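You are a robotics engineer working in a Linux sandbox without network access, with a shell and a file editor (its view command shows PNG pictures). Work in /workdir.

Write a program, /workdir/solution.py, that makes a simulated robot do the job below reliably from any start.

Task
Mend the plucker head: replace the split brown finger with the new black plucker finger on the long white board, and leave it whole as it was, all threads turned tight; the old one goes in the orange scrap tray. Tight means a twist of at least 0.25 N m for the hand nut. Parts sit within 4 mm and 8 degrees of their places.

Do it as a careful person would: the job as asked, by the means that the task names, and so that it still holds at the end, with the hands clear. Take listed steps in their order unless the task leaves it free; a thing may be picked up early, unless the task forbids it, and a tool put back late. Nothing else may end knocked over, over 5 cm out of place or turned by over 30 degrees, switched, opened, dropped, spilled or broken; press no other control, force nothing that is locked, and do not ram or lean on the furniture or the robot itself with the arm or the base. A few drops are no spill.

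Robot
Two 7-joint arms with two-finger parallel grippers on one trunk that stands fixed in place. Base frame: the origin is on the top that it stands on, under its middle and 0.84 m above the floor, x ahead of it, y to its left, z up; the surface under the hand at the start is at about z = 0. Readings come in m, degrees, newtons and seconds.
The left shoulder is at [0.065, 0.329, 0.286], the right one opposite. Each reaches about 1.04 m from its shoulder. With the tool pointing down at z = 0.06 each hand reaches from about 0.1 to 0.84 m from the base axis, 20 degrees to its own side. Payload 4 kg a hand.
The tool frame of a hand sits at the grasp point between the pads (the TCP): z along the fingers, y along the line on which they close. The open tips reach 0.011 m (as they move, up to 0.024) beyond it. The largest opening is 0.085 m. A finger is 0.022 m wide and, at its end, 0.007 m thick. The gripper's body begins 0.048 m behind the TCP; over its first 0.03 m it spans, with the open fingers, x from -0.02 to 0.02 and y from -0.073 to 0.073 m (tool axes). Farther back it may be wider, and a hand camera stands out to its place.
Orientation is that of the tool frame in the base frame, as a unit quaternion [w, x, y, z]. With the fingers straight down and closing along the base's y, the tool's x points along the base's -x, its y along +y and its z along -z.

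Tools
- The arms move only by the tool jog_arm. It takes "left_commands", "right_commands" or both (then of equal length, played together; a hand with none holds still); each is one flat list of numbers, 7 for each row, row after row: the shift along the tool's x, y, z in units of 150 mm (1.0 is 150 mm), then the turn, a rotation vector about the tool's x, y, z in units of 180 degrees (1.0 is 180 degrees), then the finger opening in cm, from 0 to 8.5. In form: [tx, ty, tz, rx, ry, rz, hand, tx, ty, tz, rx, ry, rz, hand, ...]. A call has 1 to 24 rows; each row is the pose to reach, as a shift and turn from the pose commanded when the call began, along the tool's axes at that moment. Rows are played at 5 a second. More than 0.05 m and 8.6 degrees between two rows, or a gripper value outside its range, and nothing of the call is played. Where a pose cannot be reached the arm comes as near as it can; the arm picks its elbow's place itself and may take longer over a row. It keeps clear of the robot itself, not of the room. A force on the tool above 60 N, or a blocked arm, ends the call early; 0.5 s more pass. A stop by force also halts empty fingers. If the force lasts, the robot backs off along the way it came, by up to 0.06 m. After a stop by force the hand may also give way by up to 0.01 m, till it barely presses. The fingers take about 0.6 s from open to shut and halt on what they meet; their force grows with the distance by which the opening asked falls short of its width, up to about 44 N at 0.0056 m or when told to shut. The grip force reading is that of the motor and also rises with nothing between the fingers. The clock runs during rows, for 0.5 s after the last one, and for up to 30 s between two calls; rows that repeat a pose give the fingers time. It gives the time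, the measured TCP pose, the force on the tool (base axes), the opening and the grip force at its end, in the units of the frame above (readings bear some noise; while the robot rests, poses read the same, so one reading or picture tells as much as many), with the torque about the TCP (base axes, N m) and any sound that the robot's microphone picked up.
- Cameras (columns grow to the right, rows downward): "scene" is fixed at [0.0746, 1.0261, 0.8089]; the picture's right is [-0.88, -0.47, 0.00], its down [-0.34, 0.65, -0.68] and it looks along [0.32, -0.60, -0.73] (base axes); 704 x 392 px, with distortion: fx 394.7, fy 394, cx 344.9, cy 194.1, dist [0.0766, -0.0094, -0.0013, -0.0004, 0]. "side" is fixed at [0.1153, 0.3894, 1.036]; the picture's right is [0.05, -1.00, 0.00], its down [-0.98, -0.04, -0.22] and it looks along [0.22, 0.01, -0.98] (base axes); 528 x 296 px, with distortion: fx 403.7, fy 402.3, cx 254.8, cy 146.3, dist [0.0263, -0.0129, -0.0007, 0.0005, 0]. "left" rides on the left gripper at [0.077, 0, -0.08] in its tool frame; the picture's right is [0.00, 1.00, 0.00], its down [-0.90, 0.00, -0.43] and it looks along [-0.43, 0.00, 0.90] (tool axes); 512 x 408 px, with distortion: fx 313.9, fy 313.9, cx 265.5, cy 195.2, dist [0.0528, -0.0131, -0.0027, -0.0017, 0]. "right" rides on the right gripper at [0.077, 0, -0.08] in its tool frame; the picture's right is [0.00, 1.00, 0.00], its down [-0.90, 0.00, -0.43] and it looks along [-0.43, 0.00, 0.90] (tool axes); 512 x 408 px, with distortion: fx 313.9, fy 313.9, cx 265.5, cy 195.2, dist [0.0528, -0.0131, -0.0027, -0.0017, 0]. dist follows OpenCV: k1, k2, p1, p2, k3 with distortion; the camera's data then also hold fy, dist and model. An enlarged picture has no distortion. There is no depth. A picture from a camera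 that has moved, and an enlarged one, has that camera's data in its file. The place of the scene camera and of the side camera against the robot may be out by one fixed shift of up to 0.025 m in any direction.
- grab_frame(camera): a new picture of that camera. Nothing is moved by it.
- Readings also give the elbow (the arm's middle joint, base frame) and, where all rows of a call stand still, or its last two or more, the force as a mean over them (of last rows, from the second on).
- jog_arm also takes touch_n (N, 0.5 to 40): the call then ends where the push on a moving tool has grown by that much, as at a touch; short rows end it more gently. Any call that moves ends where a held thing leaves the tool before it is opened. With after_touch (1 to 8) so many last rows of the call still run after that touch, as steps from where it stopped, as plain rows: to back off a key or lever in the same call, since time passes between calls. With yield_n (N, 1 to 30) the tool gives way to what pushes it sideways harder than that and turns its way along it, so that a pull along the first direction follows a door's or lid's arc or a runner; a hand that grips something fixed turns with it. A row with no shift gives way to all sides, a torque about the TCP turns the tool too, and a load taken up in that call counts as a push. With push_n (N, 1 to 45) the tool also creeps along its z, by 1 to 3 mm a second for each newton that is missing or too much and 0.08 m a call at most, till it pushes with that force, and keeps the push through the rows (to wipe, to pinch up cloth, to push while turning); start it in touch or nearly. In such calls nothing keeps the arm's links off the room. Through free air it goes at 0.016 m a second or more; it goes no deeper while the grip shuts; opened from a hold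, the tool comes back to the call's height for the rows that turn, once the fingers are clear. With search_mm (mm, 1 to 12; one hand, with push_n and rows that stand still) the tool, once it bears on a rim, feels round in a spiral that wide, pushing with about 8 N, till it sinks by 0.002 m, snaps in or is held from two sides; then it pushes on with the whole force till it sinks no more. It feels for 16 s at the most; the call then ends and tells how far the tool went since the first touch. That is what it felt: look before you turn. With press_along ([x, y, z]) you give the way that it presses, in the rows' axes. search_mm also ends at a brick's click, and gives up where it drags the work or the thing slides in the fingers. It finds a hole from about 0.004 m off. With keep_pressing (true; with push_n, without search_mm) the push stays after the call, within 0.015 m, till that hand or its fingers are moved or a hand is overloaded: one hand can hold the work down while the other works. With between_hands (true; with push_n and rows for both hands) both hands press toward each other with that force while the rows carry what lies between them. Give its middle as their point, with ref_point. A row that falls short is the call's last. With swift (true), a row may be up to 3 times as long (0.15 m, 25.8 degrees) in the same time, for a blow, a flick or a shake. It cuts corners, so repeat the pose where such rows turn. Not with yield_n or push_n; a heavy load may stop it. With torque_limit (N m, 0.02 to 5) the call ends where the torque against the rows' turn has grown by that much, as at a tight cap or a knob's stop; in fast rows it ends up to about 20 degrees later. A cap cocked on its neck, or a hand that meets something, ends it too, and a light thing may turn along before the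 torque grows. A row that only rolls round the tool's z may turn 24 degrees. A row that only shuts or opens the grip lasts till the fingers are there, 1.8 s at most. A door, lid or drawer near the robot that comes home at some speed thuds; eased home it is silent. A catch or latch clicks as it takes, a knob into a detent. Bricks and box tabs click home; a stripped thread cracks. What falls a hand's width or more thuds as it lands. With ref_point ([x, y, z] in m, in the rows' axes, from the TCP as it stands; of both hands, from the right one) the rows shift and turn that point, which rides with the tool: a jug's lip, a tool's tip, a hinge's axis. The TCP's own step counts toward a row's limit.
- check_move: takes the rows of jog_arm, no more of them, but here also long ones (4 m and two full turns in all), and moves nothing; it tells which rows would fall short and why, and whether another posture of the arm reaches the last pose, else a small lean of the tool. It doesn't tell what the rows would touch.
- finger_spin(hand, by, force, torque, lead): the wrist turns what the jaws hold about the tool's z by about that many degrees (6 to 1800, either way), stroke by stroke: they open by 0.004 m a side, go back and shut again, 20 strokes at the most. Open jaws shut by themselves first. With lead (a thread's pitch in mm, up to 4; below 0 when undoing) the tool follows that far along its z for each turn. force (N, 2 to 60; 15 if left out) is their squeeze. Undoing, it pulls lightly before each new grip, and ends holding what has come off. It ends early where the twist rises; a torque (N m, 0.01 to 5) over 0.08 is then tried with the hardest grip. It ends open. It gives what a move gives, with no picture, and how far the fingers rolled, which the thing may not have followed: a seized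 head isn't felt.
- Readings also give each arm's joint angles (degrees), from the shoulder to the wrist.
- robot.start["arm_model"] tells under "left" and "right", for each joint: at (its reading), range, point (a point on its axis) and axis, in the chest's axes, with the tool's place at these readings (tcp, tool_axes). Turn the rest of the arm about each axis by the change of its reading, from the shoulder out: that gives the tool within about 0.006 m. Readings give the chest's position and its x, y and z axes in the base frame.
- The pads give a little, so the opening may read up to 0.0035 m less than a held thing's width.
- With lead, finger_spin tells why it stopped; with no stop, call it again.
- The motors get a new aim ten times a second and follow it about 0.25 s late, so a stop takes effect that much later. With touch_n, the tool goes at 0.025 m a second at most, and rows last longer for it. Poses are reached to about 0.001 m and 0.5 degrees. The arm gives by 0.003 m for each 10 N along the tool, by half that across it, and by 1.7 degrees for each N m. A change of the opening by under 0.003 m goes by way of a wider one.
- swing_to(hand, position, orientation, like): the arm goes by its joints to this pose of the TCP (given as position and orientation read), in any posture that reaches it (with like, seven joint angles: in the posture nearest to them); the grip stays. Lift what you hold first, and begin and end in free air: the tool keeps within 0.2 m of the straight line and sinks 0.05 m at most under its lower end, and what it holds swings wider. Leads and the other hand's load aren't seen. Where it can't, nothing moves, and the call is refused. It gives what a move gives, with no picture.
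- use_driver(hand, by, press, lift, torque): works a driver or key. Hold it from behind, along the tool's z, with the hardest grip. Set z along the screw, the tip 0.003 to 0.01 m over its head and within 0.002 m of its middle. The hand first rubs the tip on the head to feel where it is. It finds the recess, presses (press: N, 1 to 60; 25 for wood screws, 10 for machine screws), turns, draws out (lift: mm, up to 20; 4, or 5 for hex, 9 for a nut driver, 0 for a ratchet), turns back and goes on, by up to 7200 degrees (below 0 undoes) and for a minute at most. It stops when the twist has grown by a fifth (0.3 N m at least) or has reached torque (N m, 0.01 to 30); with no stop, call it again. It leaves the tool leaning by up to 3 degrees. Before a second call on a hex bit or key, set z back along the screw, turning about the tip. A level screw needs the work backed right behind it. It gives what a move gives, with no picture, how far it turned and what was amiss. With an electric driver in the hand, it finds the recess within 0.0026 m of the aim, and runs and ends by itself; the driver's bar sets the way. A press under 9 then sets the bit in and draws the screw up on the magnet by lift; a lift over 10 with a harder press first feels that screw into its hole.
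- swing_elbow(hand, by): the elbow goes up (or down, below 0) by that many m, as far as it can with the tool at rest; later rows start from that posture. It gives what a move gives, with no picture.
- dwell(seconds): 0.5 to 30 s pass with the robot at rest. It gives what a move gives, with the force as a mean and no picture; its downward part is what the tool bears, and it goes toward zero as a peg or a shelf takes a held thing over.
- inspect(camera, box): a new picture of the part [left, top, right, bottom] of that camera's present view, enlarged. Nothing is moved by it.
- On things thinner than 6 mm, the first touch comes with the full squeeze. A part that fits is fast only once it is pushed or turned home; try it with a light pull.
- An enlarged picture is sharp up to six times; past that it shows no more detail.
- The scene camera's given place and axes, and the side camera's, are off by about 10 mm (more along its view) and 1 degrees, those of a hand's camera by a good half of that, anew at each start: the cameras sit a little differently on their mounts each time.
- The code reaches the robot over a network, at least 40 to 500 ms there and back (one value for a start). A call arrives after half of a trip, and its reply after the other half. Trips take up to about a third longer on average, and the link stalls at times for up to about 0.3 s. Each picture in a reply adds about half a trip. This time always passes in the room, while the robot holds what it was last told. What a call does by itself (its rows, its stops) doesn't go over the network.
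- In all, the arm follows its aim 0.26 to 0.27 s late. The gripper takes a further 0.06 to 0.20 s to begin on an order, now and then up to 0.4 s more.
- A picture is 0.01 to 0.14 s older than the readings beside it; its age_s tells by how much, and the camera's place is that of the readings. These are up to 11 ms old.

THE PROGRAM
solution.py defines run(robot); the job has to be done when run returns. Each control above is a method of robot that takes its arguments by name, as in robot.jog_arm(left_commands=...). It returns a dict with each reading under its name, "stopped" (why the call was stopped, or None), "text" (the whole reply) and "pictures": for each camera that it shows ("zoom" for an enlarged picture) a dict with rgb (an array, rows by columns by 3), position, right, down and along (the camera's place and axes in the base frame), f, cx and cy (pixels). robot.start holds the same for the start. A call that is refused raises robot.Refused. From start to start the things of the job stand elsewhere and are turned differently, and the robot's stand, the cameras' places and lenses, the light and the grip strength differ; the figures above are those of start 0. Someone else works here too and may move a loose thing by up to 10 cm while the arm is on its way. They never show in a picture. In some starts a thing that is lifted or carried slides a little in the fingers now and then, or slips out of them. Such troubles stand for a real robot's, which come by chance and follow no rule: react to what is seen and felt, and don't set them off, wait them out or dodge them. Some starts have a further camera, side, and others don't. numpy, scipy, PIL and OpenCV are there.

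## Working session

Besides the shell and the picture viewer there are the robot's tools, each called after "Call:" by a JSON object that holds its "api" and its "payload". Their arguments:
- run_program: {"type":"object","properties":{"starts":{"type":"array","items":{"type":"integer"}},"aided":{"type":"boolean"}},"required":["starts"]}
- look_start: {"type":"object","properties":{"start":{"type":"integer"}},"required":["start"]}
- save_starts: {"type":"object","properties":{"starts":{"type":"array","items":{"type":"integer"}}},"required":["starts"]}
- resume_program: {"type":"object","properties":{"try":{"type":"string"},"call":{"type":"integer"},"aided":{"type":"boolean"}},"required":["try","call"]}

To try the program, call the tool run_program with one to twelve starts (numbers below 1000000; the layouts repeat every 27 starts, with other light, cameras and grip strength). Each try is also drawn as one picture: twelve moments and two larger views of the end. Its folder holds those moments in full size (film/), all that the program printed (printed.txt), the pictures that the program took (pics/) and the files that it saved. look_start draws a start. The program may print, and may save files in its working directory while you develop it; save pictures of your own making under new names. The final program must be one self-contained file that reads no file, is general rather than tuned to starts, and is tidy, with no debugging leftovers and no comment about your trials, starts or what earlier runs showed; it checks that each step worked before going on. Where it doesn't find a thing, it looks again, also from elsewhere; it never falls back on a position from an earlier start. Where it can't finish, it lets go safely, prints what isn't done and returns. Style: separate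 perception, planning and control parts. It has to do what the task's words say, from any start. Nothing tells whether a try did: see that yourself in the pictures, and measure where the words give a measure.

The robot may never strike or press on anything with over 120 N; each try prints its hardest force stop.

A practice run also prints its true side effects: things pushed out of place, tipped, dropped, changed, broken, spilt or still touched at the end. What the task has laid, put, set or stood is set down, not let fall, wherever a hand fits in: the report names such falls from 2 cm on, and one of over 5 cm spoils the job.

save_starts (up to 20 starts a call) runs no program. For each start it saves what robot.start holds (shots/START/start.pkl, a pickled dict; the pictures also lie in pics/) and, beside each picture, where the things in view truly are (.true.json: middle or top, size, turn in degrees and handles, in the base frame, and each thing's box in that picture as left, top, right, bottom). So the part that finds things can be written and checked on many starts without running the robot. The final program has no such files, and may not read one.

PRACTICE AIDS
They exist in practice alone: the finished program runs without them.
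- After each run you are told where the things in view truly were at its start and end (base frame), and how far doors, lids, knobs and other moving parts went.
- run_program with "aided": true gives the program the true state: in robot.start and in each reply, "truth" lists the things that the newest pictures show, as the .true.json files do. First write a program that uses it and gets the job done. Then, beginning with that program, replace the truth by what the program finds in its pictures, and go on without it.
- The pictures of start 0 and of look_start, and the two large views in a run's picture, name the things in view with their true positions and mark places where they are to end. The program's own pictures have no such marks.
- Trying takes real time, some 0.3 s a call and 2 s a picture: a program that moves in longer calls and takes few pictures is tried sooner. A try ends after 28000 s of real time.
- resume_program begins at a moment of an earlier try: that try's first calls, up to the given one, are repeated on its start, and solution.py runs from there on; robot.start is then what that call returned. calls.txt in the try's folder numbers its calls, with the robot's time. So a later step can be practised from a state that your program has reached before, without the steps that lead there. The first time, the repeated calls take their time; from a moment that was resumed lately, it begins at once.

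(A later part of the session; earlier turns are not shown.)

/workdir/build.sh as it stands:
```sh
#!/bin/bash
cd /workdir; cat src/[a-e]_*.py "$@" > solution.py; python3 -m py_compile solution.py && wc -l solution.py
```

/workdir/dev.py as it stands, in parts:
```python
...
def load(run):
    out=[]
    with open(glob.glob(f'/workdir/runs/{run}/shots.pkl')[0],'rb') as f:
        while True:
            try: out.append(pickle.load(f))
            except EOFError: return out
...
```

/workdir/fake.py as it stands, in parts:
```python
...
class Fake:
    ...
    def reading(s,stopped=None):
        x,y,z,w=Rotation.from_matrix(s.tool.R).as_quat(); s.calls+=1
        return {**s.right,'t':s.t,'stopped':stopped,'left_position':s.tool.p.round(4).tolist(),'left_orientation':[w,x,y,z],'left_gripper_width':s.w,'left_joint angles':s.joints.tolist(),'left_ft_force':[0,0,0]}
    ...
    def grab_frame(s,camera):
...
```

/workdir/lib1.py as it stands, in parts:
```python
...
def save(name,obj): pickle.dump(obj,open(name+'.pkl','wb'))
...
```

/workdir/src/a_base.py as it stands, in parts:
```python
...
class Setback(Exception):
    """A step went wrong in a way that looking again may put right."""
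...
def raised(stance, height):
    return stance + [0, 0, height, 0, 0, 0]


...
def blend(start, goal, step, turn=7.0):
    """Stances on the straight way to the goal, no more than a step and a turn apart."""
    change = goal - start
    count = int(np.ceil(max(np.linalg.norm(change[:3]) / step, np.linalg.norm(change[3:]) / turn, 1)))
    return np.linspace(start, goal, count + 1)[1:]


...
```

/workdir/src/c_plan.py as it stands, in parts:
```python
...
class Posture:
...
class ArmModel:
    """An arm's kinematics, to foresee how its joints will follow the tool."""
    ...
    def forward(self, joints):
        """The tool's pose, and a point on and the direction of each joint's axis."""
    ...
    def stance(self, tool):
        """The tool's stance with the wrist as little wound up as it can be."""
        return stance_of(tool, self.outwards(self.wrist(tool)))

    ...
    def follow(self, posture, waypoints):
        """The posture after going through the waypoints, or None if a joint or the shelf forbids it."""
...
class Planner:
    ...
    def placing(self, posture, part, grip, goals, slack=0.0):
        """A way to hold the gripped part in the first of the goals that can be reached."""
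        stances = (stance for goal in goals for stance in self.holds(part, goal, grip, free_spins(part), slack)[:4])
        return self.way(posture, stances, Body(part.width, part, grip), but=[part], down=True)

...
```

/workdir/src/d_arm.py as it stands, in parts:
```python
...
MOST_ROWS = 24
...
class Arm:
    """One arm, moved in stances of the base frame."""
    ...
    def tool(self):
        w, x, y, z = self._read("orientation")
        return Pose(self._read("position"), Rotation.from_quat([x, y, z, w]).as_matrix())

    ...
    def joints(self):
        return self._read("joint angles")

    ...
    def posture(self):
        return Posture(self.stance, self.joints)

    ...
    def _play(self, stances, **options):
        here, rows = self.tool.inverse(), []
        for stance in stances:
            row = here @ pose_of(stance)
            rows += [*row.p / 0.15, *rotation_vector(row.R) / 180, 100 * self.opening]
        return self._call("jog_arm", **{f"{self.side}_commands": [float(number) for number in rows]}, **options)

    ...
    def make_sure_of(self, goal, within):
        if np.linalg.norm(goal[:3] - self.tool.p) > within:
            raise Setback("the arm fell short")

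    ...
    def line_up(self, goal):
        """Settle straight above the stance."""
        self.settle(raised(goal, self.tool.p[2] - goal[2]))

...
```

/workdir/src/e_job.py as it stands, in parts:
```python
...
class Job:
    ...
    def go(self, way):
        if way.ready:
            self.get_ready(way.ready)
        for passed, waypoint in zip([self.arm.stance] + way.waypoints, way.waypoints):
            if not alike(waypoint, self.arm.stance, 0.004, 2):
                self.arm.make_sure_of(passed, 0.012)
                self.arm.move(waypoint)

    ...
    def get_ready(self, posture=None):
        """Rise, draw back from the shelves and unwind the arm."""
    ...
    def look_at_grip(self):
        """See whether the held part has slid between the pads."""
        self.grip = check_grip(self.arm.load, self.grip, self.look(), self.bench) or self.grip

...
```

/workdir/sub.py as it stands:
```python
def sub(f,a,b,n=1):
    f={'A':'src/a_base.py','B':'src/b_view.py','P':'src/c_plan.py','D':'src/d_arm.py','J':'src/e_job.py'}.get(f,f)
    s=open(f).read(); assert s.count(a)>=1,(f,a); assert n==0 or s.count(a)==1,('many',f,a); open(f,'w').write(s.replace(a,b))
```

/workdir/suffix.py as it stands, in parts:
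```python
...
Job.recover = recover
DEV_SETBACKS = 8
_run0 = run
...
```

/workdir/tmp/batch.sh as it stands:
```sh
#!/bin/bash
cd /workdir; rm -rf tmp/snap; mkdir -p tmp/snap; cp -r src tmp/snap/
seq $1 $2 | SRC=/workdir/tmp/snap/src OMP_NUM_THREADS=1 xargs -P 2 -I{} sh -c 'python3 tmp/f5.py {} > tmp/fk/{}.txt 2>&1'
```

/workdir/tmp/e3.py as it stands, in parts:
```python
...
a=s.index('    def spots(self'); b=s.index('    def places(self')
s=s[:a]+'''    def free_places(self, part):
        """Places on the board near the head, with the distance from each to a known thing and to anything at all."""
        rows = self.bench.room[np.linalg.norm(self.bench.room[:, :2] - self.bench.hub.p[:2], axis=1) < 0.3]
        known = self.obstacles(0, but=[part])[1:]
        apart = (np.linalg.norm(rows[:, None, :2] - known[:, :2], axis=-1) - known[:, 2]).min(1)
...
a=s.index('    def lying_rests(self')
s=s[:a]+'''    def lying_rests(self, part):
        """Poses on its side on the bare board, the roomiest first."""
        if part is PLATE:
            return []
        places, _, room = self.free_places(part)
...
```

Call:
{"api": "run_program", "payload": {"starts": [416], "aided": true}}

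```text
start 416: the program ran to its end; ended at 1115 s after 389 calls; force stops 0; side effects: none; picture: runs/035_start416/film.png
truly, at the start (base frame, m): black plucker finger middle [0.396, 0.267, 0.064], turned -90.0 degrees; black plucker finger middle [0.433, 0.304, 0.064], turned -90.0 degrees; black plucker finger middle [0.433, 0.356, 0.064], turned -90.0 degrees; black plucker finger middle [0.396, 0.393, 0.064], turned -90.0 degrees; black plucker finger middle [0.344, 0.393, 0.064], turned -90.0 degrees; black plucker finger middle [0.537, 0.167, 0.01], turned -99.0 degrees; black plucker finger middle [0.307, 0.304, 0.064], turned -90.0 degrees; black plucker finger middle [0.344, 0.267, 0.064], turned -90.0 degrees; finger plate middle [0.37, 0.33, 0.069], turned -90.0 degrees; hand nut middle [0.37, 0.33, 0.1], turned -90.0 degrees; split brown finger middle [0.307, 0.356, 0.064], turned -90.0 degrees; plucker scrap top [0.34, 0.77, 0.018], turned -90.0 degrees; spray bottle trigger middle [0.613, 0.07, 0.225], turned to -0.0 degrees (shut 0.0, open 20.0); spice jar middle [0.58, 0.37, 0.54], turned -90.0 degrees; measuring jug middle [0.51, -0.07, 0.073], turned -90.0 degrees; lid middle [0.58, 0.37, 0.585], turned -90.0 degrees
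truly, at the end (base frame, m): black plucker finger middle [0.396, 0.267, 0.063], turned -90.0 degrees; black plucker finger middle [0.433, 0.304, 0.063], turned -90.0 degrees; black plucker finger middle [0.433, 0.356, 0.063], turned -90.0 degrees; black plucker finger middle [0.396, 0.393, 0.063], turned -90.0 degrees; black plucker finger middle [0.344, 0.393, 0.063], turned -90.0 degrees; black plucker finger middle [0.307, 0.357, 0.063], turned 82.0 degrees; black plucker finger middle [0.307, 0.304, 0.063], turned -90.0 degrees; black plucker finger middle [0.344, 0.267, 0.063], turned -90.0 degrees; finger plate middle [0.37, 0.33, 0.069], turned -90.0 degrees; hand nut middle [0.37, 0.33, 0.1], turned 32.0 degrees; split brown finger middle [0.33, 0.763, 0.029], turned -60.0 degrees; plucker scrap top [0.342, 0.771, 0.018], turned -90.0 degrees; plucker hub middle [0.37, 0.33, 0.061], turned -90.0 degrees; long white board middle [0.33, 0.47, 0.014], turned -90.0 degrees; steel pan middle [0.32, -0.27, 0.05], turned -90.0 degrees; tomato middle [0.27, -0.27, 0.029], turned 80.0 degrees
truly, parts that move: spray bottle trigger turns from 0 (shut) to 20 (open) degrees: -0 at the start, -0 to -0 on the way, -0 at the end
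Putting the new finger aside.
Putting the new finger aside.
Putting the hand nut aside.
Putting the finger plate aside.
Putting the split finger in its place.
Putting the new finger in its place.
Putting the finger plate in its place.
Putting the hand nut in its place.
The plucker head is mended.
```

```bash
cd /workdir && cat > tmp/probe.py <<'E'

np.set_printoptions(suppress=True, precision=3, linewidth=200)
def run(robot):
    arm = Arm(robot, "left"); arm.opening = 0
    print(robot.start.get("text")); print(arm.stance, arm.joints)
    goal = raised(arm.stance, -0.09)
    print("model:", arm.model.follow(arm.posture, [goal]))
    st = blend(arm.stance, goal, 0.004)[:24]
    print(repr(arm._play(st, touch_n=3))); print(arm.reading["text"]); print(arm.stance, arm.joints)
E
./build.sh tmp/probe.py
```

```text
1676 solution.py
```

Call:
{"api": "resume_program", "payload": {"try": "034_start416", "call": 98}}

```text
start 416: the program ran to its end; ended at 205 s after 1 calls; force stops 0; side effects: plucker finger5 is still touched; picture: runs/036_start416/film.png
truly, at the start (base frame, m): black plucker finger middle [0.396, 0.267, 0.064], turned -90.0 degrees; black plucker finger middle [0.433, 0.304, 0.064], turned -90.0 degrees; black plucker finger middle [0.433, 0.356, 0.064], turned -90.0 degrees; black plucker finger middle [0.396, 0.393, 0.064], turned -90.0 degrees; black plucker finger middle [0.344, 0.393, 0.064], turned -90.0 degrees; black plucker finger middle [0.537, 0.167, 0.01], turned -99.0 degrees; black plucker finger middle [0.307, 0.304, 0.064], turned -90.0 degrees; black plucker finger middle [0.344, 0.267, 0.064], turned -90.0 degrees; finger plate middle [0.37, 0.33, 0.069], turned -90.0 degrees; hand nut middle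 [0.37, 0.33, 0.1], turned -90.0 degrees; split brown finger middle [0.307, 0.356, 0.064], turned -90.0 degrees; plucker scrap top [0.34, 0.77, 0.018], turned -90.0 degrees; spray bottle trigger middle [0.613, 0.07, 0.225], turned to -0.0 degrees (shut 0.0, open 20.0); spice jar middle [0.58, 0.37, 0.54], turned -90.0 degrees; measuring jug middle [0.51, -0.07, 0.073], turned -90.0 degrees; lid middle [0.58, 0.37, 0.585], turned -90.0 degrees
truly, at the end (base frame, m): black plucker finger middle [0.396, 0.267, 0.064], turned -90.0 degrees; black plucker finger middle [0.433, 0.304, 0.064], turned -90.0 degrees; black plucker finger middle [0.433, 0.356, 0.064], turned -90.0 degrees; black plucker finger middle [0.396, 0.393, 0.064], turned -90.0 degrees; black plucker finger middle [0.344, 0.393, 0.064], turned -90.0 degrees; black plucker finger middle [0.3, 0.189, 0.176], turned 23.0 degrees; black plucker finger middle [0.307, 0.304, 0.064], turned -90.0 degrees; black plucker finger middle [0.344, 0.267, 0.064], turned -90.0 degrees; finger plate middle [0.37, 0.33, 0.069], turned -90.0 degrees; hand nut middle [0.37, 0.33, 0.1], turned -90.0 degrees; split brown finger middle [0.307, 0.356, 0.064], turned -90.0 degrees; plucker scrap top [0.34, 0.77, 0.018], turned -90.0 degrees; plucker hub middle [0.37, 0.33, 0.061], turned -90.0 degrees; steel pan middle [0.32, -0.27, 0.05], turned -90.0 degrees; tomato middle [0.27, -0.27, 0.029], turned 80.0 degrees; lemon middle [0.27, -0.36, 0.032], turned 160.0 degrees
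truly, parts that move: spray bottle trigger turns from 0 (shut) to 20 (open) degrees: -0 at the start, -0 to -0 on the way, -0 at the end
t: 203.2
left_position: [0.2927, 0.1724, 0.2066]
left_orientation: [0.318, -0.513, 0.769, 0.211]
left_ft_force: [0.5, 0.3, -0.3]
left_moment: [0.01, -0.03, 0.01]
left_gripper_width: 0.0149
left_finger_force: 29.7
left_joint angles: [-92.3, -108.9, -27.6, 112.8, -48.5, 116.4, 157.3]
left_elbow: [0.0703, -0.0647, 0.1462]
right_position: [0.3004, -0.2999, 0.3313]
right_orientation: [0.0, 0.0, 1.0, 0.0]
right_ft_force: [-0.1, -0.8, 0.6]
right_moment: [-0.02, -0.01, 0.03]
right_gripper_width: 0.0852
right_finger_force: 0.0
right_joint angles: [25.4, -9.9, 15.2, 110.6, 2.6, 79.0, 169.0]
right_elbow: [-0.0002, -0.3667, 0.7006]
left joints allow a turn about the tool's z of: [0.0, -330.0]
chest position: [0.0, -0.0001, 0.2859]
chest axes: [[1.0, 0.0, 0.0], [0.0, 1.0, 0.0], [0.0, 0.0, 1.0]]
[   0.293    0.172    0.207   41.382  -17.334 -112.585] [ -92.3 -108.9  -27.6  112.8  -48.5  116.4  157.3]
model: None
''
t: 204.7
left_position: [0.2927, 0.1722, 0.2003]
left_orientation: [0.318, -0.513, 0.769, 0.211]
left_ft_force: [0.6, -0.3, 0.1]
left_moment: [0.04, -0.04, -0.01]
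left_gripper_width: 0.0149
left_finger_force: 29.4
left_joint angles: [-92.8, -110.3, -26.9, 113.2, -49.1, 117.4, 157.5]
left_elbow: [0.0724, -0.062, 0.1369]
left hand out of reach, approached as far as the arm can: row 3 (row 3: the arm would meet the robot's body; short by 0.006 m and 0.0 degrees)
right_position: [0.3004, -0.2999, 0.3313]
right_orientation: [0.0, 0.0, 1.0, 0.0]
right_ft_force: [0.5, 0.1, -0.3]
right_moment: [-0.01, -0.03, -0.03]
right_gripper_width: 0.0852
right_finger_force: 0.2
right_joint angles: [25.4, -9.9, 15.2, 110.6, 2.6, 79.0, 169.0]
right_elbow: [-0.0002, -0.3667, 0.7006]
left joints allow a turn about the tool's z of: [0.0, -330.0]
chest position: [0.0, -0.0001, 0.2859]
chest axes: [[1.0, 0.0, 0.0], [0.0, 1.0, 0.0], [0.0, 0.0, 1.0]]
[   0.293    0.172    0.2     41.382  -17.334 -112.585] [ -92.8 -110.3  -26.9  113.2  -49.1  117.4  157.5]
```

```bash
cd /workdir && cat > tmp/probe.py <<'E'

np.set_printoptions(suppress=True, precision=3, linewidth=200)
import pickle
def run(robot):
    arm = Arm(robot, "left"); arm.opening = 0
    print(arm.stance, arm.joints, arm.reading["left_elbow"])
    pickle.dump({k: v for k, v in robot.start.items() if k != "pictures"}, open("s.pkl", "wb"))
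    goal = np.array([0.2927, 0.1724, 0.2066, 41.382, -17.334, -112.585])
    up = raised(arm.stance, goal[2] - arm.stance[2])
    print("model:", arm.model.follow(arm.posture, [up, goal]))
    print("model:", arm.model.follow(arm.posture, [up, goal, raised(goal, -0.13)]))
E
./build.sh tmp/probe.py; grep -v LOOK runs/035_start416/log.txt | awk '/move_part new finger aside/{n++} n==2&&/> release/{exit} n==2' | cut -c1-190
```

```text
1678 solution.py
 > move_part new finger aside
  = grasping  new finger [<[280. 200.  49.] t0.0>0 s158>, <[300. 160.  49.] t0.0>0 s158>, <[250. 170.  49.] t0.0>0 s158> ..8] 60 -> [278.  591.1  38.  -46.2 -26.1 -60.5] (0.6s)
  > grasp new finger [278.  591.1  38.  -46.2 -26.1 -60.5]
   #86 jog_arm 1  t 180.2 [236.8 588.8 135.7   5.6  -5.5  45.4] w 0.0283 F [0.6, -0.2, 0.4] J [-42  12  18 133 -12  29  24] 
   #87 jog_arm 18  t 184.7 [278.4 591.1  76.6 -46.2 -25.8 -60.6] w 0.0283 F [0.0, 0.4, -0.4] J [-94  56 -24  98 -17  69 145] 
   #89 jog_arm 10 {'touch_n': 3} t 188.2 [278.4 590.7  38.2 -46.2 -25.7 -60.5] w 0.0283 F [0.5, -0.5, -0.5] J [-93  61 -23  97 -16  66 146] 
   #90 jog_arm 1  t 189.5 [278.4 590.8  38.3 -46.2 -25.7 -60.5] w 0.0158 F [-0.3, -0.8, -0.4] J [-93  61 -23  97 -16  65 146] 
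  > lift 0.0080
   #91 jog_arm 2 {'touch_n': 10} t 190.8 [278.4 590.6  45.7 -46.2 -25.7 -60.5] w 0.0158 F [-0.9, 0.3, -0.3] J [-93  60 -23  97 -16  66 146] 
   #92 jog_arm 1  t 191.9 [277.7 591.6  80.5 -46.2 -26.  -60.5] w 0.0158 F [-0.5, -0.3, -1.1] J [-94  56 -24  98 -17  69 145] 
   = check_grip new finger <[ 3.8  0.  29. ] t134.9>180 s-180> v27 -> <[ 3.6  0.7 29.3] t134.9>180 s-180> (0.1s)
     TRUE [([0.29, 0.57, 0.067], 98, 26.0)] was <[290.2 569.4  66.1] t98.2>119 s-59> now <[289.6 569.   65.8] t98.2>119 s-59>
  > set_down [<[280. 200.  49.] t0.0>0 s158>, <[300. 160.  49.] t0.0>0 s158>, <[250. 170.  49.] t0.0>0 s158> ..8]
   > bring [<[280. 200.  49.] t0.0>0 s158>, <[300. 160.  49.] t0.0>0 s158>, <[250. 170.  49.] t0.0>0 s158> ..8]
    #94 jog_arm 5  t 194.8 [276.9 592.  238.5 -46.3 -26.1 -60.4] w 0.0158 F [0.2, -0.4, 0.0] J [-97  40 -29  94 -21  88 136] 
    #95 jog_arm 15  t 199.5 [287.8 183.  237.   41.6  17.4 -67.2] w 0.0158 F [-0.3, 0.0, -0.5] J [ -93  -55 -100   94  -14   97   66] 
    #96 jog_arm 4  t 201.2 [287.  184.5 114.3  41.9  17.9 -67. ] w 0.0158 F [-0.6, 0.0, 0.1] J [ -96  -67 -108  100  -25   86   66] 
    = check_grip new finger <[ 3.6  0.7 29.3] t134.9>180 s-180> v28 -> <[ 3.6  0.9 29.3] t134.9>180 s-180> (0.1s)
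      TRUE [([0.28, 0.199, 0.091], 0, 43.0)] was <[279.2 201.1  91.2] t0.4>-61 s113> now <[279.  201.1  91.2] t0.4>-61 s113>
    #98 jog_arm 1  t 203.8 [288.1 183.4 113.3  41.2  17.5 -66.8] w 0.0158 F [0.6, 0.7, 0.4] J [ -95  -67 -108  100  -26   86   66] 
    #99 jog_arm 1  t 204.8 [287.6 182.7 113.2  41.7  17.7 -66.8] w 0.0158 F [0.2, -0.6, -0.8] J [ -96  -67 -108  100  -25   86   65] 
    #100 jog_arm 1  t 205.9 [288.4 183.1 114.4  41.5  18.1 -67. ] w 0.0158 F [-0.3, -0.1, -0.7] J [ -96  -67 -108  100  -25   86   66] 
   #101 jog_arm 17 {'touch_n': 3} t 209.3 [289.1 183.4  72.   41.5  18.1 -67. ] w 0.0158 F [-0.1, 0.1, 0.4] J [ -97  -71 -111  100  -29   83   65] stopped in row 12 (left hand): the force on
```

Call:
{"api": "resume_program", "payload": {"try": "034_start416", "call": 91}}

```text
start 416: the program ran to its end; ended at 192 s after 0 calls; force stops 0; side effects: plucker finger5 is still touched; picture: runs/037_start416/film.png
truly, at the start (base frame, m): black plucker finger middle [0.396, 0.267, 0.064], turned -90.0 degrees; black plucker finger middle [0.433, 0.304, 0.064], turned -90.0 degrees; black plucker finger middle [0.433, 0.356, 0.064], turned -90.0 degrees; black plucker finger middle [0.396, 0.393, 0.064], turned -90.0 degrees; black plucker finger middle [0.344, 0.393, 0.064], turned -90.0 degrees; black plucker finger middle [0.537, 0.167, 0.01], turned -99.0 degrees; black plucker finger middle [0.307, 0.304, 0.064], turned -90.0 degrees; black plucker finger middle [0.344, 0.267, 0.064], turned -90.0 degrees; finger plate middle [0.37, 0.33, 0.069], turned -90.0 degrees; hand nut middle [0.37, 0.33, 0.1], turned -90.0 degrees; split brown finger middle [0.307, 0.356, 0.064], turned -90.0 degrees; plucker scrap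 top [0.34, 0.77, 0.018], turned -90.0 degrees; spray bottle trigger middle [0.613, 0.07, 0.225], turned to -0.0 degrees (shut 0.0, open 20.0); spice jar middle [0.58, 0.37, 0.54], turned -90.0 degrees; measuring jug middle [0.51, -0.07, 0.073], turned -90.0 degrees; lid middle [0.58, 0.37, 0.585], turned -90.0 degrees
truly, at the end (base frame, m): black plucker finger middle [0.396, 0.267, 0.064], turned -90.0 degrees; black plucker finger middle [0.433, 0.304, 0.064], turned -90.0 degrees; black plucker finger middle [0.433, 0.356, 0.064], turned -90.0 degrees; black plucker finger middle [0.396, 0.393, 0.064], turned -90.0 degrees; black plucker finger middle [0.344, 0.393, 0.064], turned -90.0 degrees; black plucker finger middle [0.293, 0.571, 0.066], turned 24.0 degrees; black plucker finger middle [0.307, 0.304, 0.064], turned -90.0 degrees; black plucker finger middle [0.344, 0.267, 0.064], turned -90.0 degrees; finger plate middle [0.37, 0.33, 0.069], turned -90.0 degrees; hand nut middle [0.37, 0.33, 0.1], turned -90.0 degrees; split brown finger middle [0.307, 0.356, 0.064], turned -90.0 degrees; plucker scrap top [0.34, 0.77, 0.018], turned -90.0 degrees; long white board middle [0.33, 0.47, 0.014], turned -90.0 degrees; orange scrap tray middle [0.34, 0.77, 0.032], turned -90.0 degrees; plucker hub middle [0.37, 0.33, 0.061], turned -90.0 degrees; steel pan middle [0.32, -0.27, 0.05], turned -90.0 degrees
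truly, parts that move: spray bottle trigger turns from 0 (shut) to 20 (open) degrees: -0 at the start, -0 to -0 on the way, -0 at the end
[  0.279   0.593   0.081 -44.258 -29.022 -56.68 ] [-96.2  55.5 -25.5  99.8 -18.2  66.7 143.7] [0.0173, 0.6743, 0.5262]
model: None
model: None
```

```bash
cd /workdir && cat > tmp/elb.py <<'E'
exec(open('dev.py').read())
import re,glob,pickle
s=pickle.load(open('runs/037_start416/s.pkl','rb')) if glob.glob('runs/037_start416/s.pkl') else None
m=ArmModel(pickle.load(open('shots/0/start.pkl','rb')),'left')
for f in sorted(glob.glob('runs/0[23]*/log.txt')):
    J=[np.array(x.split(),float) for x in re.findall(r' J \[([^\]]*)\]',open(f).read())][3:]
    if not J: continue
    E=np.array([m.forward(j)[1][3] for j in J]); J=np.array(J)
    k=E[:,2].argmin()
    if E[k,2]<0.5 or E[:,1].min()<0.1: print(f[5:17],'low',E[k].round(2),J[k],'ymin',E[:,1].min().round(2),'xmin',E[:,0].min().round(2),'ymax',E[:,1].max().round(2))
p=Posture(np.array([0.279,0.593,0.081,-44.258,-29.022,-56.68]),np.array([-96.2,55.5,-25.5,99.8,-18.2,66.7,143.7]))
goal=np.array([0.2927, 0.1724, 0.2066, 41.382, -17.334, -112.585])
for h in (0.21,0.24,0.25,0.28,0.3,0.33):
    ws=[raised(p.stance,h-0.081),raised(goal,h-goal[2]),goal,raised(goal,-0.13)]
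    for n in (2,3,4):
        e=m.follow(p,ws[:n]); print(h,n,e and (e.joints.round(), m.forward(e.joints)[1][3].round(2)))
E
python3 tmp/elb.py
```

```text
028_start119 low [0.27 0.03 0.49] [  57.   60.  110.  124.  -54.   87. -171.] ymin -0.02 xmin -0.1 ymax 0.61
028_start126 low [0.28 0.63 0.49] [-52.  62. -95. 125.  63.  77. 176.] ymin -0.02 xmin -0.1 ymax 0.63
028_start146 low [-0.06  0.73  0.31] [ 71. -88. 106. 102.  35.  64.  91.] ymin 0.04 xmin -0.22 ymax 0.73
028_start153 low [ 0.02 -0.09  0.32] [-86. -85. -91. 102. -40.  88.  89.] ymin -0.09 xmin -0.1 ymax 0.69
028_start90/ low [0.27 0.63 0.5 ] [-52.  61. -95. 126.  64.  77. 175.] ymin 0.04 xmin -0.1 ymax 0.67
028_start91/ low [0.27 0.04 0.5 ] [  57.   58.  110.  125.  -54.   86. -170.] ymin 0.04 xmin -0.1 ymax 0.61
028_start92/ low [0.27 0.63 0.5 ] [-52.  61. -95. 125.  63.  78. 175.] ymin -0.02 xmin -0.24 ymax 0.63
028_start93/ low [0.27 0.03 0.5 ] [  57.   59.  110.  124.  -54.   87. -170.] ymin 0.03 xmin -0.1 ymax 0.62
028_start94/ low [0.28 0.04 0.49] [  55.   60.  101.  129.  -60.   80. -168.] ymin 0.01 xmin -0.1 ymax 0.6
028_start95/ low [0.27 0.03 0.49] [  57.   60.  109.  126.  -55.   86. -171.] ymin 0.03 xmin -0.1 ymax 0.67
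028_start96/ low [0.26 0.04 0.51] [  58.   57.  109.  125.  -53.   85. -170.] ymin 0.04 xmin -0.1 ymax 0.61
028_start97/ low [0.28 0.03 0.48] [  55.   61.  102.  129.  -60.   81. -167.] ymin -0.0 xmin -0.1 ymax 0.67
030_start119 low [0.25 0.08 0.56] [ 55.  48.  39. 127.  35. -20. 111.] ymin 0.08 xmin -0.1 ymax 0.4
031_start173 low [0.04 0.69 0.5 ] [-93.  59. -18. 102. -19.  64. 153.] ymin 0.08 xmin -0.1 ymax 0.69
031_start180 low [ 0.03 -0.03  0.51] [  96.   58.   25.  107.   15.   60. -148.] ymin -0.03 xmin -0.25 ymax 0.61
031_start200 low [0.03 0.69 0.5 ] [-94.  59. -19. 102. -18.  64. 152.] ymin 0.08 xmin -0.1 ymax 0.69
031_start207 low [-0.04  0.7   0.47] [-104.   65.  -38.  103.   -1.   61.  135.] ymin 0.04 xmin -0.1 ymax 0.7
031_start227 low [0.03 0.69 0.5 ] [-94.  60. -23. 102. -18.  62. 148.] ymin 0.07 xmin -0.1 ymax 0.69
031_start234 low [0.02 0.69 0.5 ] [-96.  60. -24. 101. -14.  64. 148.] ymin 0.06 xmin -0.1 ymax 0.69
031_start254 low [0.03 0.69 0.5 ] [-94.  59. -20. 102. -18.  64. 152.] ymin 0.08 xmin -0.1 ymax 0.69
031_start261 low [ 0.05 -0.02  0.52] [  92.   56.   18.  107.   22.   61. -155.] ymin -0.02 xmin -0.1 ymax 0.62
031_start281 low [0.08 0.69 0.5 ] [-86.  59. -14.  97. -18.  70. 148.] ymin -0.02 xmin -0.1 ymax 0.69
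031_start288 low [-0.12  0.68  0.45] [-116.   68.  -47.  122.  -15.   23.  124.] ymin 0.06 xmin -0.24 ymax 0.69
031_start308 low [0.   0.69 0.49] [-98.  61. -29. 103. -10.  61. 143.] ymin 0.08 xmin -0.1 ymax 0.69
031_start315 low [0.07 0.7  0.48] [-88.  62. -17.  96. -18.  72. 147.] ymin 0.06 xmin -0.11 ymax 0.7
032_start325 low [0.27 0.04 0.5 ] [  57.   58.  110.  124.  -54.   86. -170.] ymin 0.04 xmin -0.09 ymax 0.6
032_start329 low [0.27 0.03 0.49] [  57.   60.  108.  125.  -55.   86. -171.] ymin 0.03 xmin -0.1 ymax 0.62
032_start331 low [-0.23  0.6   0.43] [-135.   71.  -62.  139.  -60.  -13.  133.] ymin 0.03 xmin -0.23 ymax 0.6
032_start335 low [0.02 0.69 0.5 ] [-96.  60. -24. 103. -17.  61. 148.] ymin -0.01 xmin -0.1 ymax 0.69
032_start338 low [0.28 0.62 0.5 ] [-51.  60. -93. 125.  63.  76. 175.] ymin 0.03 xmin -0.1 ymax 0.67
032_start342 low [ 0.07 -0.06  0.44] [ -94.  -67. -106.  101.  -26.   86.   67.] ymin -0.06 xmin -0.11 ymax 0.69
032_start343 low [0.27 0.04 0.5 ] [  56.   58.  100.  129.  -59.   77. -175.] ymin 0.04 xmin -0.09 ymax 0.67
032_start346 low [0.28 0.03 0.49] [  56.   60.  110.  124.  -54.   88. -170.] ymin 0.03 xmin -0.09 ymax 0.62
032_start349 low [0.27 0.04 0.5 ] [  57.   58.  109.  124.  -54.   86. -170.] ymin 0.04 xmin -0.1 ymax 0.67
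032_start350 low [0.26 0.04 0.52] [  57.   56.  105.  126.  -54.   81. -170.] ymin 0.04 xmin -0.1 ymax 0.61
032_start362 low [ 0.07 -0.06  0.44] [ -94.  -68. -105.  100.  -26.   87.   67.] ymin -0.06 xmin -0.12 ymax 0.69
032_start369 low [-0.14  0.65  0.46] [-121.   66.  -44.  126.  -23.   23.  136.] ymin 0.04 xmin -0.14 ymax 0.7
035_start416 low [ 0.09 -0.07  0.42] [ -97.  -71. -111.  100.  -29.   83.   65.] ymin -0.07 xmin -0.12 ymax 0.7
0.21 2 None
0.21 3 None
0.21 4 None
0.24 2 None
0.24 3 None
0.24 4 None
0.25 2 (array([-80., -93., -45., 109., -40., 100., 143.]), array([-0.02, -0.08,  0.26]))
0.25 3 (array([-79., -98., -48., 112., -45., 100., 141.]), array([-0.03, -0.08,  0.22]))
0.25 4 (array([ -76., -114.,  -58.,  117.,  -60.,  102.,  133.]), array([-0.04, -0.04,  0.11]))
0.28 2 (array([-83., -92., -40., 106., -39., 103., 147.]), array([ 0.  , -0.09,  0.27]))
0.28 3 (array([ -81., -101.,  -44.,  112.,  -46.,  103.,  145.]), array([-0.01, -0.08,  0.2 ]))
0.28 4 (array([ -78., -118.,  -53.,  117.,  -61.,  107.,  135.]), array([-0.03, -0.03,  0.09]))
0.3 2 (array([-85., -90., -37., 104., -38., 105., 150.]), array([ 0.01, -0.09,  0.28]))
0.3 3 (array([ -83., -102.,  -42.,  112.,  -46.,  105.,  146.]), array([ 0.  , -0.08,  0.19]))
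0.3 4 (array([ -79., -119.,  -50.,  117.,  -62.,  109.,  137.]), array([-0.02, -0.03,  0.07]))
0.33 2 (array([-87., -88., -33., 101., -37., 108., 153.]), array([ 0.03, -0.09,  0.3 ]))
0.33 3 (array([ -85., -104.,  -39.,  112.,  -47.,  107.,  149.]), array([ 0.02, -0.08,  0.18]))
0.33 4 (array([ -81., -121.,  -47.,  117.,  -62.,  112.,  138.]), array([-0.  , -0.02,  0.06]))
```

```bash
cd /workdir && ls runs/034_start416/pics/*.png | tail -26 | xargs -n1 basename | tr '\n' ' '; python3 - <<'E'
import glob,json,numpy as np
from PIL import Image, ImageDraw
fs=sorted(glob.glob('runs/034_start416/pics/*left.png'))
sel=[f for f in fs if int(f.split('/')[-1][:3])>=150]
pick=[sel[0],sel[1]]+sel[10:13]+sel[-4:]
S=Image.new('RGB',(420*3,335*3))
for i,f in enumerate(pick):
    im=Image.open(f).convert('RGB').resize((420,335)); j=json.load(open(f[:-4]+'.json'))
    ImageDraw.Draw(im).text((4,4),f[-12:]+str(np.round(j['position'],3))+str(np.round(j['along'],2)),fill=(255,255,0)); S.paste(im,(420*(i%3),335*(i//3)))
S.save('tmp/a.png')
E
```

```text
127_left.png 137_left.png 150_left.png 162_left.png 186_left.png 188_left.png 190_left.png 192_left.png 197_left.png 199_left.png 201_left.png 203_left.png 206_left.png 208_left.png 214_left.png 228_left.png 230_left.png 232_left.png 234_left.png 239_left.png 241_left.png 243_left.png 245_left.png 247_left.png 249_left.png 256_left.png 
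```

View /workdir/tmp/a.png

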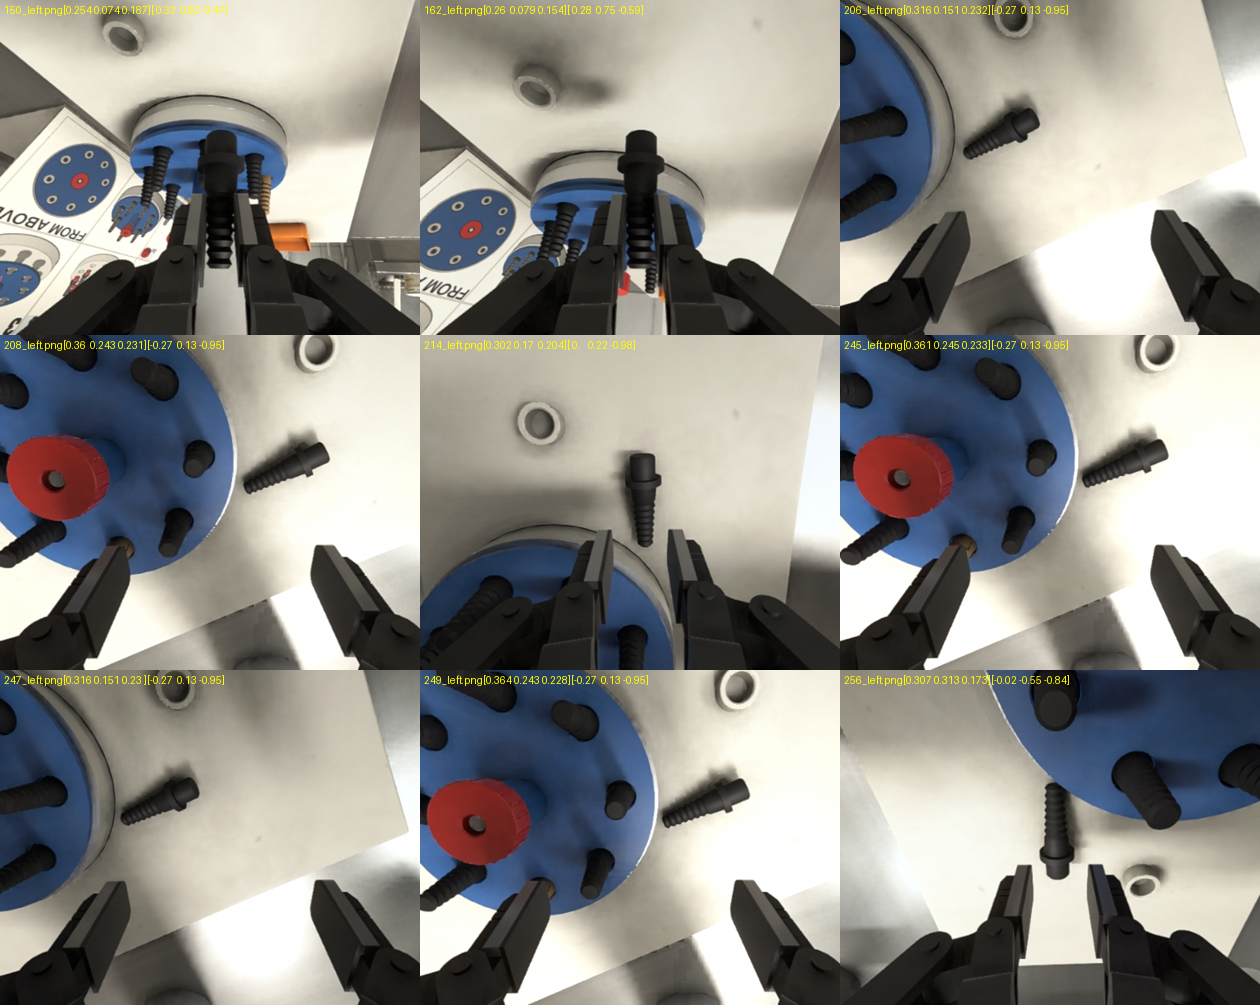

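```bash
cd /workdir && python3 - <<'E'
from sub import sub
sub('P', '''SHELF_HEIGHT = 0.44
''', '''UPPER_ARM_LEAN = 75         # the most from upright, which keeps the elbow off the trunk and the counter
SHELF_HEIGHT = 0.44
''')
sub('P', '''        """Whether the wrist is so straight or so twisted that it may flip over as the tool moves on."""
        return self.joints[5] < 10 or abs(self.joints[4]) > 100
''', '''        """Whether the elbow hangs low, or the wrist is so straight or so twisted that it may flip over."""
        return abs(self.joints[1]) > UPPER_ARM_LEAN or self.joints[5] < 10 or abs(self.joints[4]) > 100
''')
sub('P', '''        self.rest, self.range = np.array(model["at"]), np.array(model["range"])
''', '''        self.rest, self.limits = np.array(model["at"]), np.array(model["range"])[:, 1] - 3
        self.limits[1] = UPPER_ARM_LEAN
''')
sub('P', '''(np.abs(via) < self.range[:, 1]).all()''', '''(np.abs(via) < self.limits + 3).all()''')
sub('P', '''limits = np.maximum(self.range[:, 1] - 3, np.abs(joints) + 4)''', '''limits = np.maximum(self.limits, np.abs(joints) + 4)''')
sub('J', '''        arm, grip = self.arm, self.grip
        way = self.planner.placing(arm.posture, arm.load, grip, goals, slack=0.005)
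        if way is None:
            raise Setback(f"there is no way to set the {arm.load.name} down")
        self.go(way)
        self.look_at_grip()
        stance = way.end.stance - np.r_[arm.tool.R @ (self.grip.p - grip.p), 0, 0, 0]
        arm.line_up(stance)
        return stance
''', '''        arm = self.arm
        for _ in range(3):
            grip, way = self.grip, self.planner.placing(arm.posture, arm.load, self.grip, goals, slack=0.005)
            if way is None:
                break
            self.go(way)
            self.look_at_grip()
            stance = way.end.stance - np.r_[arm.tool.R @ (self.grip.p - grip.p), 0, 0, 0]
            if arm.model.follow(arm.posture, [stance]):    # the arm may have come in another posture than foreseen
                arm.line_up(stance)
                return stance
        raise Setback(f"there is no way to set the {arm.load.name} down")
''')
sub('J', '''        stance, held = self.arm.stance, self.arm.tool @ self.grip
''', '''        if self.arm.posture.cramped:
            self.get_ready()
        stance, held = self.arm.stance, self.arm.tool @ self.grip
''')
sub('J', 'MOST_STEPS = 36\nMOST_SETBACKS = 6   # in a row', 'MOST_STEPS = 45\nMOST_SETBACKS = 10  # in a row')
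sub('D', '''            if stopped:
                raise Setback(stopped)
        return False
''', '''            if stopped:
                raise Setback(stopped)
            if first + MOST_ROWS < len(stances):
                self.make_sure_of(stances[first + MOST_ROWS - 1], 0.012)
        return False
''')
E
grep -n 'range\b' fake.py tmp/f5.py | head; ./build.sh suffix.py
```

```text
fake.py:29:        for k in range(n): box(z0,z1,r0,r1*np.cos(np.pi/n),360*k/n,2*r1*np.sin(np.pi/n))
fake.py:32:        for k in range(8): box(-.02,-.016,.052,.082,22.5+45*k,.029)
fake.py:35:        for k in range(1,16): box(.015,.029,.055,.08,22.5*k,.033)
fake.py:66:        s.held=None; s.grip=None; s.turns=6.0; s.warn=[]; s.pics=0; s.calls=0; s.ring=fingers_in(range(1,8),False)
fake.py:97:        for _ in range(3):
fake.py:101:            j=np.clip(j,*s.model.range.T)
fake.py:164:        for k in range(10):
fake.py:176:        for y in np.arange(.03,.90,.04): fill(np.array([(a,b,.014) for a in (.18,.48) for b in (y,y+.04)]),(200,200,200))
1760 solution.py
```

Call:
{"api": "resume_program", "payload": {"try": "034_start416", "call": 181, "aided": true}}

```text
start 416: the program ran to its end; ended at 384 s after 0 calls; force stops 0; side effects: none; picture: runs/038_start416/film.png
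truly, at the start (base frame, m): black plucker finger middle [0.396, 0.267, 0.064], turned -90.0 degrees; black plucker finger middle [0.433, 0.304, 0.064], turned -90.0 degrees; black plucker finger middle [0.433, 0.356, 0.064], turned -90.0 degrees; black plucker finger middle [0.396, 0.393, 0.064], turned -90.0 degrees; black plucker finger middle [0.344, 0.393, 0.064], turned -90.0 degrees; black plucker finger middle [0.537, 0.167, 0.01], turned -99.0 degrees; black plucker finger middle [0.307, 0.304, 0.064], turned -90.0 degrees; black plucker finger middle [0.344, 0.267, 0.064], turned -90.0 degrees; finger plate middle [0.37, 0.33, 0.069], turned -90.0 degrees; hand nut middle [0.37, 0.33, 0.1], turned -90.0 degrees; split brown finger middle [0.307, 0.356, 0.064], turned -90.0 degrees; plucker scrap top [0.34, 0.77, 0.018], turned -90.0 degrees; spray bottle trigger middle [0.613, 0.07, 0.225], turned to -0.0 degrees (shut 0.0, open 20.0); spice jar middle [0.58, 0.37, 0.54], turned -90.0 degrees; measuring jug middle [0.51, -0.07, 0.073], turned -90.0 degrees; lid middle [0.58, 0.37, 0.585], turned -90.0 degrees
truly, at the end (base frame, m): black plucker finger middle [0.396, 0.267, 0.064], turned -90.0 degrees; black plucker finger middle [0.433, 0.304, 0.064], turned -90.0 degrees; black plucker finger middle [0.433, 0.356, 0.064], turned -90.0 degrees; black plucker finger middle [0.396, 0.393, 0.064], turned -90.0 degrees; black plucker finger middle [0.344, 0.393, 0.064], turned -90.0 degrees; black plucker finger middle [0.308, 0.215, 0.024], turned -24.0 degrees; black plucker finger middle [0.307, 0.304, 0.064], turned -90.0 degrees; black plucker finger middle [0.344, 0.267, 0.064], turned -90.0 degrees; finger plate middle [0.37, 0.33, 0.069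], turned -90.0 degrees; hand nut middle [0.37, 0.33, 0.1], turned -90.0 degrees; split brown finger middle [0.307, 0.356, 0.064], turned -90.0 degrees; plucker scrap top [0.34, 0.77, 0.018], turned -90.0 degrees; plucker hub middle [0.37, 0.33, 0.061], turned -90.0 degrees; long white board middle [0.33, 0.47, 0.014], turned -90.0 degrees; steel pan middle [0.32, -0.27, 0.05], turned -90.0 degrees; tomato middle [0.27, -0.27, 0.029], turned 80.0 degrees
truly, parts that move: spray bottle trigger turns from 0 (shut) to 20 (open) degrees: -0 at the start, -0 to -0 on the way, -0 at the end
Traceback (most recent call last):
  File "solution.py", line 1757, in run
    try: _run0(robot)
         ~~~~~^^^^^^^
  File "solution.py", line 1676, in run
    Job(robot).run()
    ~~~^^^^^^^
  File "solution.py", line 1270, in __init__
    self.camera = Camera(robot.start["pictures"]["left"], self.arm.tool)
                         ~~~~~~~~~~~~~~~~~~~~~~~^^^^^^^^
KeyError: 'left'
```

```bash
cd /workdir && python3 - <<'E'
s=open('suffix.py').read()
s=s.replace("def run(robot):\n    try: _run0(robot)","def run(robot):\n    if 'left' not in robot.start.get('pictures', {}):\n        robot.start['pictures'] = robot.grab_frame(camera='left')['pictures']\n    try: _run0(robot)").replace("DEV_SETBACKS = 8","DEV_SETBACKS = 14")
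open('suffix.py','w').write(s)
s=open('fake.py').read()
s=s.replace("j=np.clip(j,*s.model.range.T)","j=np.clip(j,[-175,-126,-175,2,-175,-117,-175],[175,126,175,145,175,117,175])")
open('fake.py','w').write(s)
E
./build.sh suffix.py; (tmp/batch.sh 101 124 > /dev/null 2>&1 &) 
```

```text
1762 solution.py
```

Call:
{"api": "resume_program", "payload": {"try": "034_start416", "call": 181, "aided": true}}

```text
start 416: the program ran to its end; ended at 1483 s after 384 calls; force stops 0; side effects: none; picture: runs/039_start416/film.png
truly, at the start (base frame, m): black plucker finger middle [0.396, 0.267, 0.064], turned -90.0 degrees; black plucker finger middle [0.433, 0.304, 0.064], turned -90.0 degrees; black plucker finger middle [0.433, 0.356, 0.064], turned -90.0 degrees; black plucker finger middle [0.396, 0.393, 0.064], turned -90.0 degrees; black plucker finger middle [0.344, 0.393, 0.064], turned -90.0 degrees; black plucker finger middle [0.537, 0.167, 0.01], turned -99.0 degrees; black plucker finger middle [0.307, 0.304, 0.064], turned -90.0 degrees; black plucker finger middle [0.344, 0.267, 0.064], turned -90.0 degrees; finger plate middle [0.37, 0.33, 0.069], turned -90.0 degrees; hand nut middle [0.37, 0.33, 0.1], turned -90.0 degrees; split brown finger middle [0.307, 0.356, 0.064], turned -90.0 degrees; plucker scrap top [0.34, 0.77, 0.018], turned -90.0 degrees; spray bottle trigger middle [0.613, 0.07, 0.225], turned to -0.0 degrees (shut 0.0, open 20.0); spice jar middle [0.58, 0.37, 0.54], turned -90.0 degrees; measuring jug middle [0.51, -0.07, 0.073], turned -90.0 degrees; lid middle [0.58, 0.37, 0.585], turned -90.0 degrees
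truly, at the end (base frame, m): black plucker finger middle [0.396, 0.267, 0.063], turned -90.0 degrees; black plucker finger middle [0.433, 0.304, 0.063], turned -90.0 degrees; black plucker finger middle [0.433, 0.356, 0.063], turned -90.0 degrees; black plucker finger middle [0.396, 0.393, 0.063], turned -90.0 degrees; black plucker finger middle [0.344, 0.393, 0.063], turned -90.0 degrees; black plucker finger middle [0.308, 0.356, 0.063], turned 60.0 degrees; black plucker finger middle [0.307, 0.304, 0.063], turned -90.0 degrees; black plucker finger middle [0.344, 0.267, 0.063], turned -90.0 degrees; finger plate middle [0.371, 0.33, 0.069], turned -90.0 degrees; hand nut middle [0.37, 0.33, 0.1], turned 45.0 degrees; split brown finger middle [0.332, 0.761, 0.029], turned -60.0 degrees; plucker scrap top [0.341, 0.771, 0.018], turned -90.0 degrees; plucker hub middle [0.37, 0.33, 0.061], turned -90.0 degrees; long white board middle [0.33, 0.47, 0.014], turned -90.0 degrees; steel pan middle [0.32, -0.27, 0.05], turned -90.0 degrees; tomato middle [0.27, -0.27, 0.029], turned 80.0 degrees
truly, parts that move: spray bottle trigger turns from 0 (shut) to 20 (open) degrees: -0 at the start, -0 to -0 on the way, -0 at the end
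Putting the new finger aside.
Putting the new finger aside.
Putting the hand nut aside.
Putting the finger plate aside.
Putting the split finger in its place.
Putting the new finger in its place.
Putting the finger plate in its place.
Putting the hand nut in its place.
The plucker head is mended.
```

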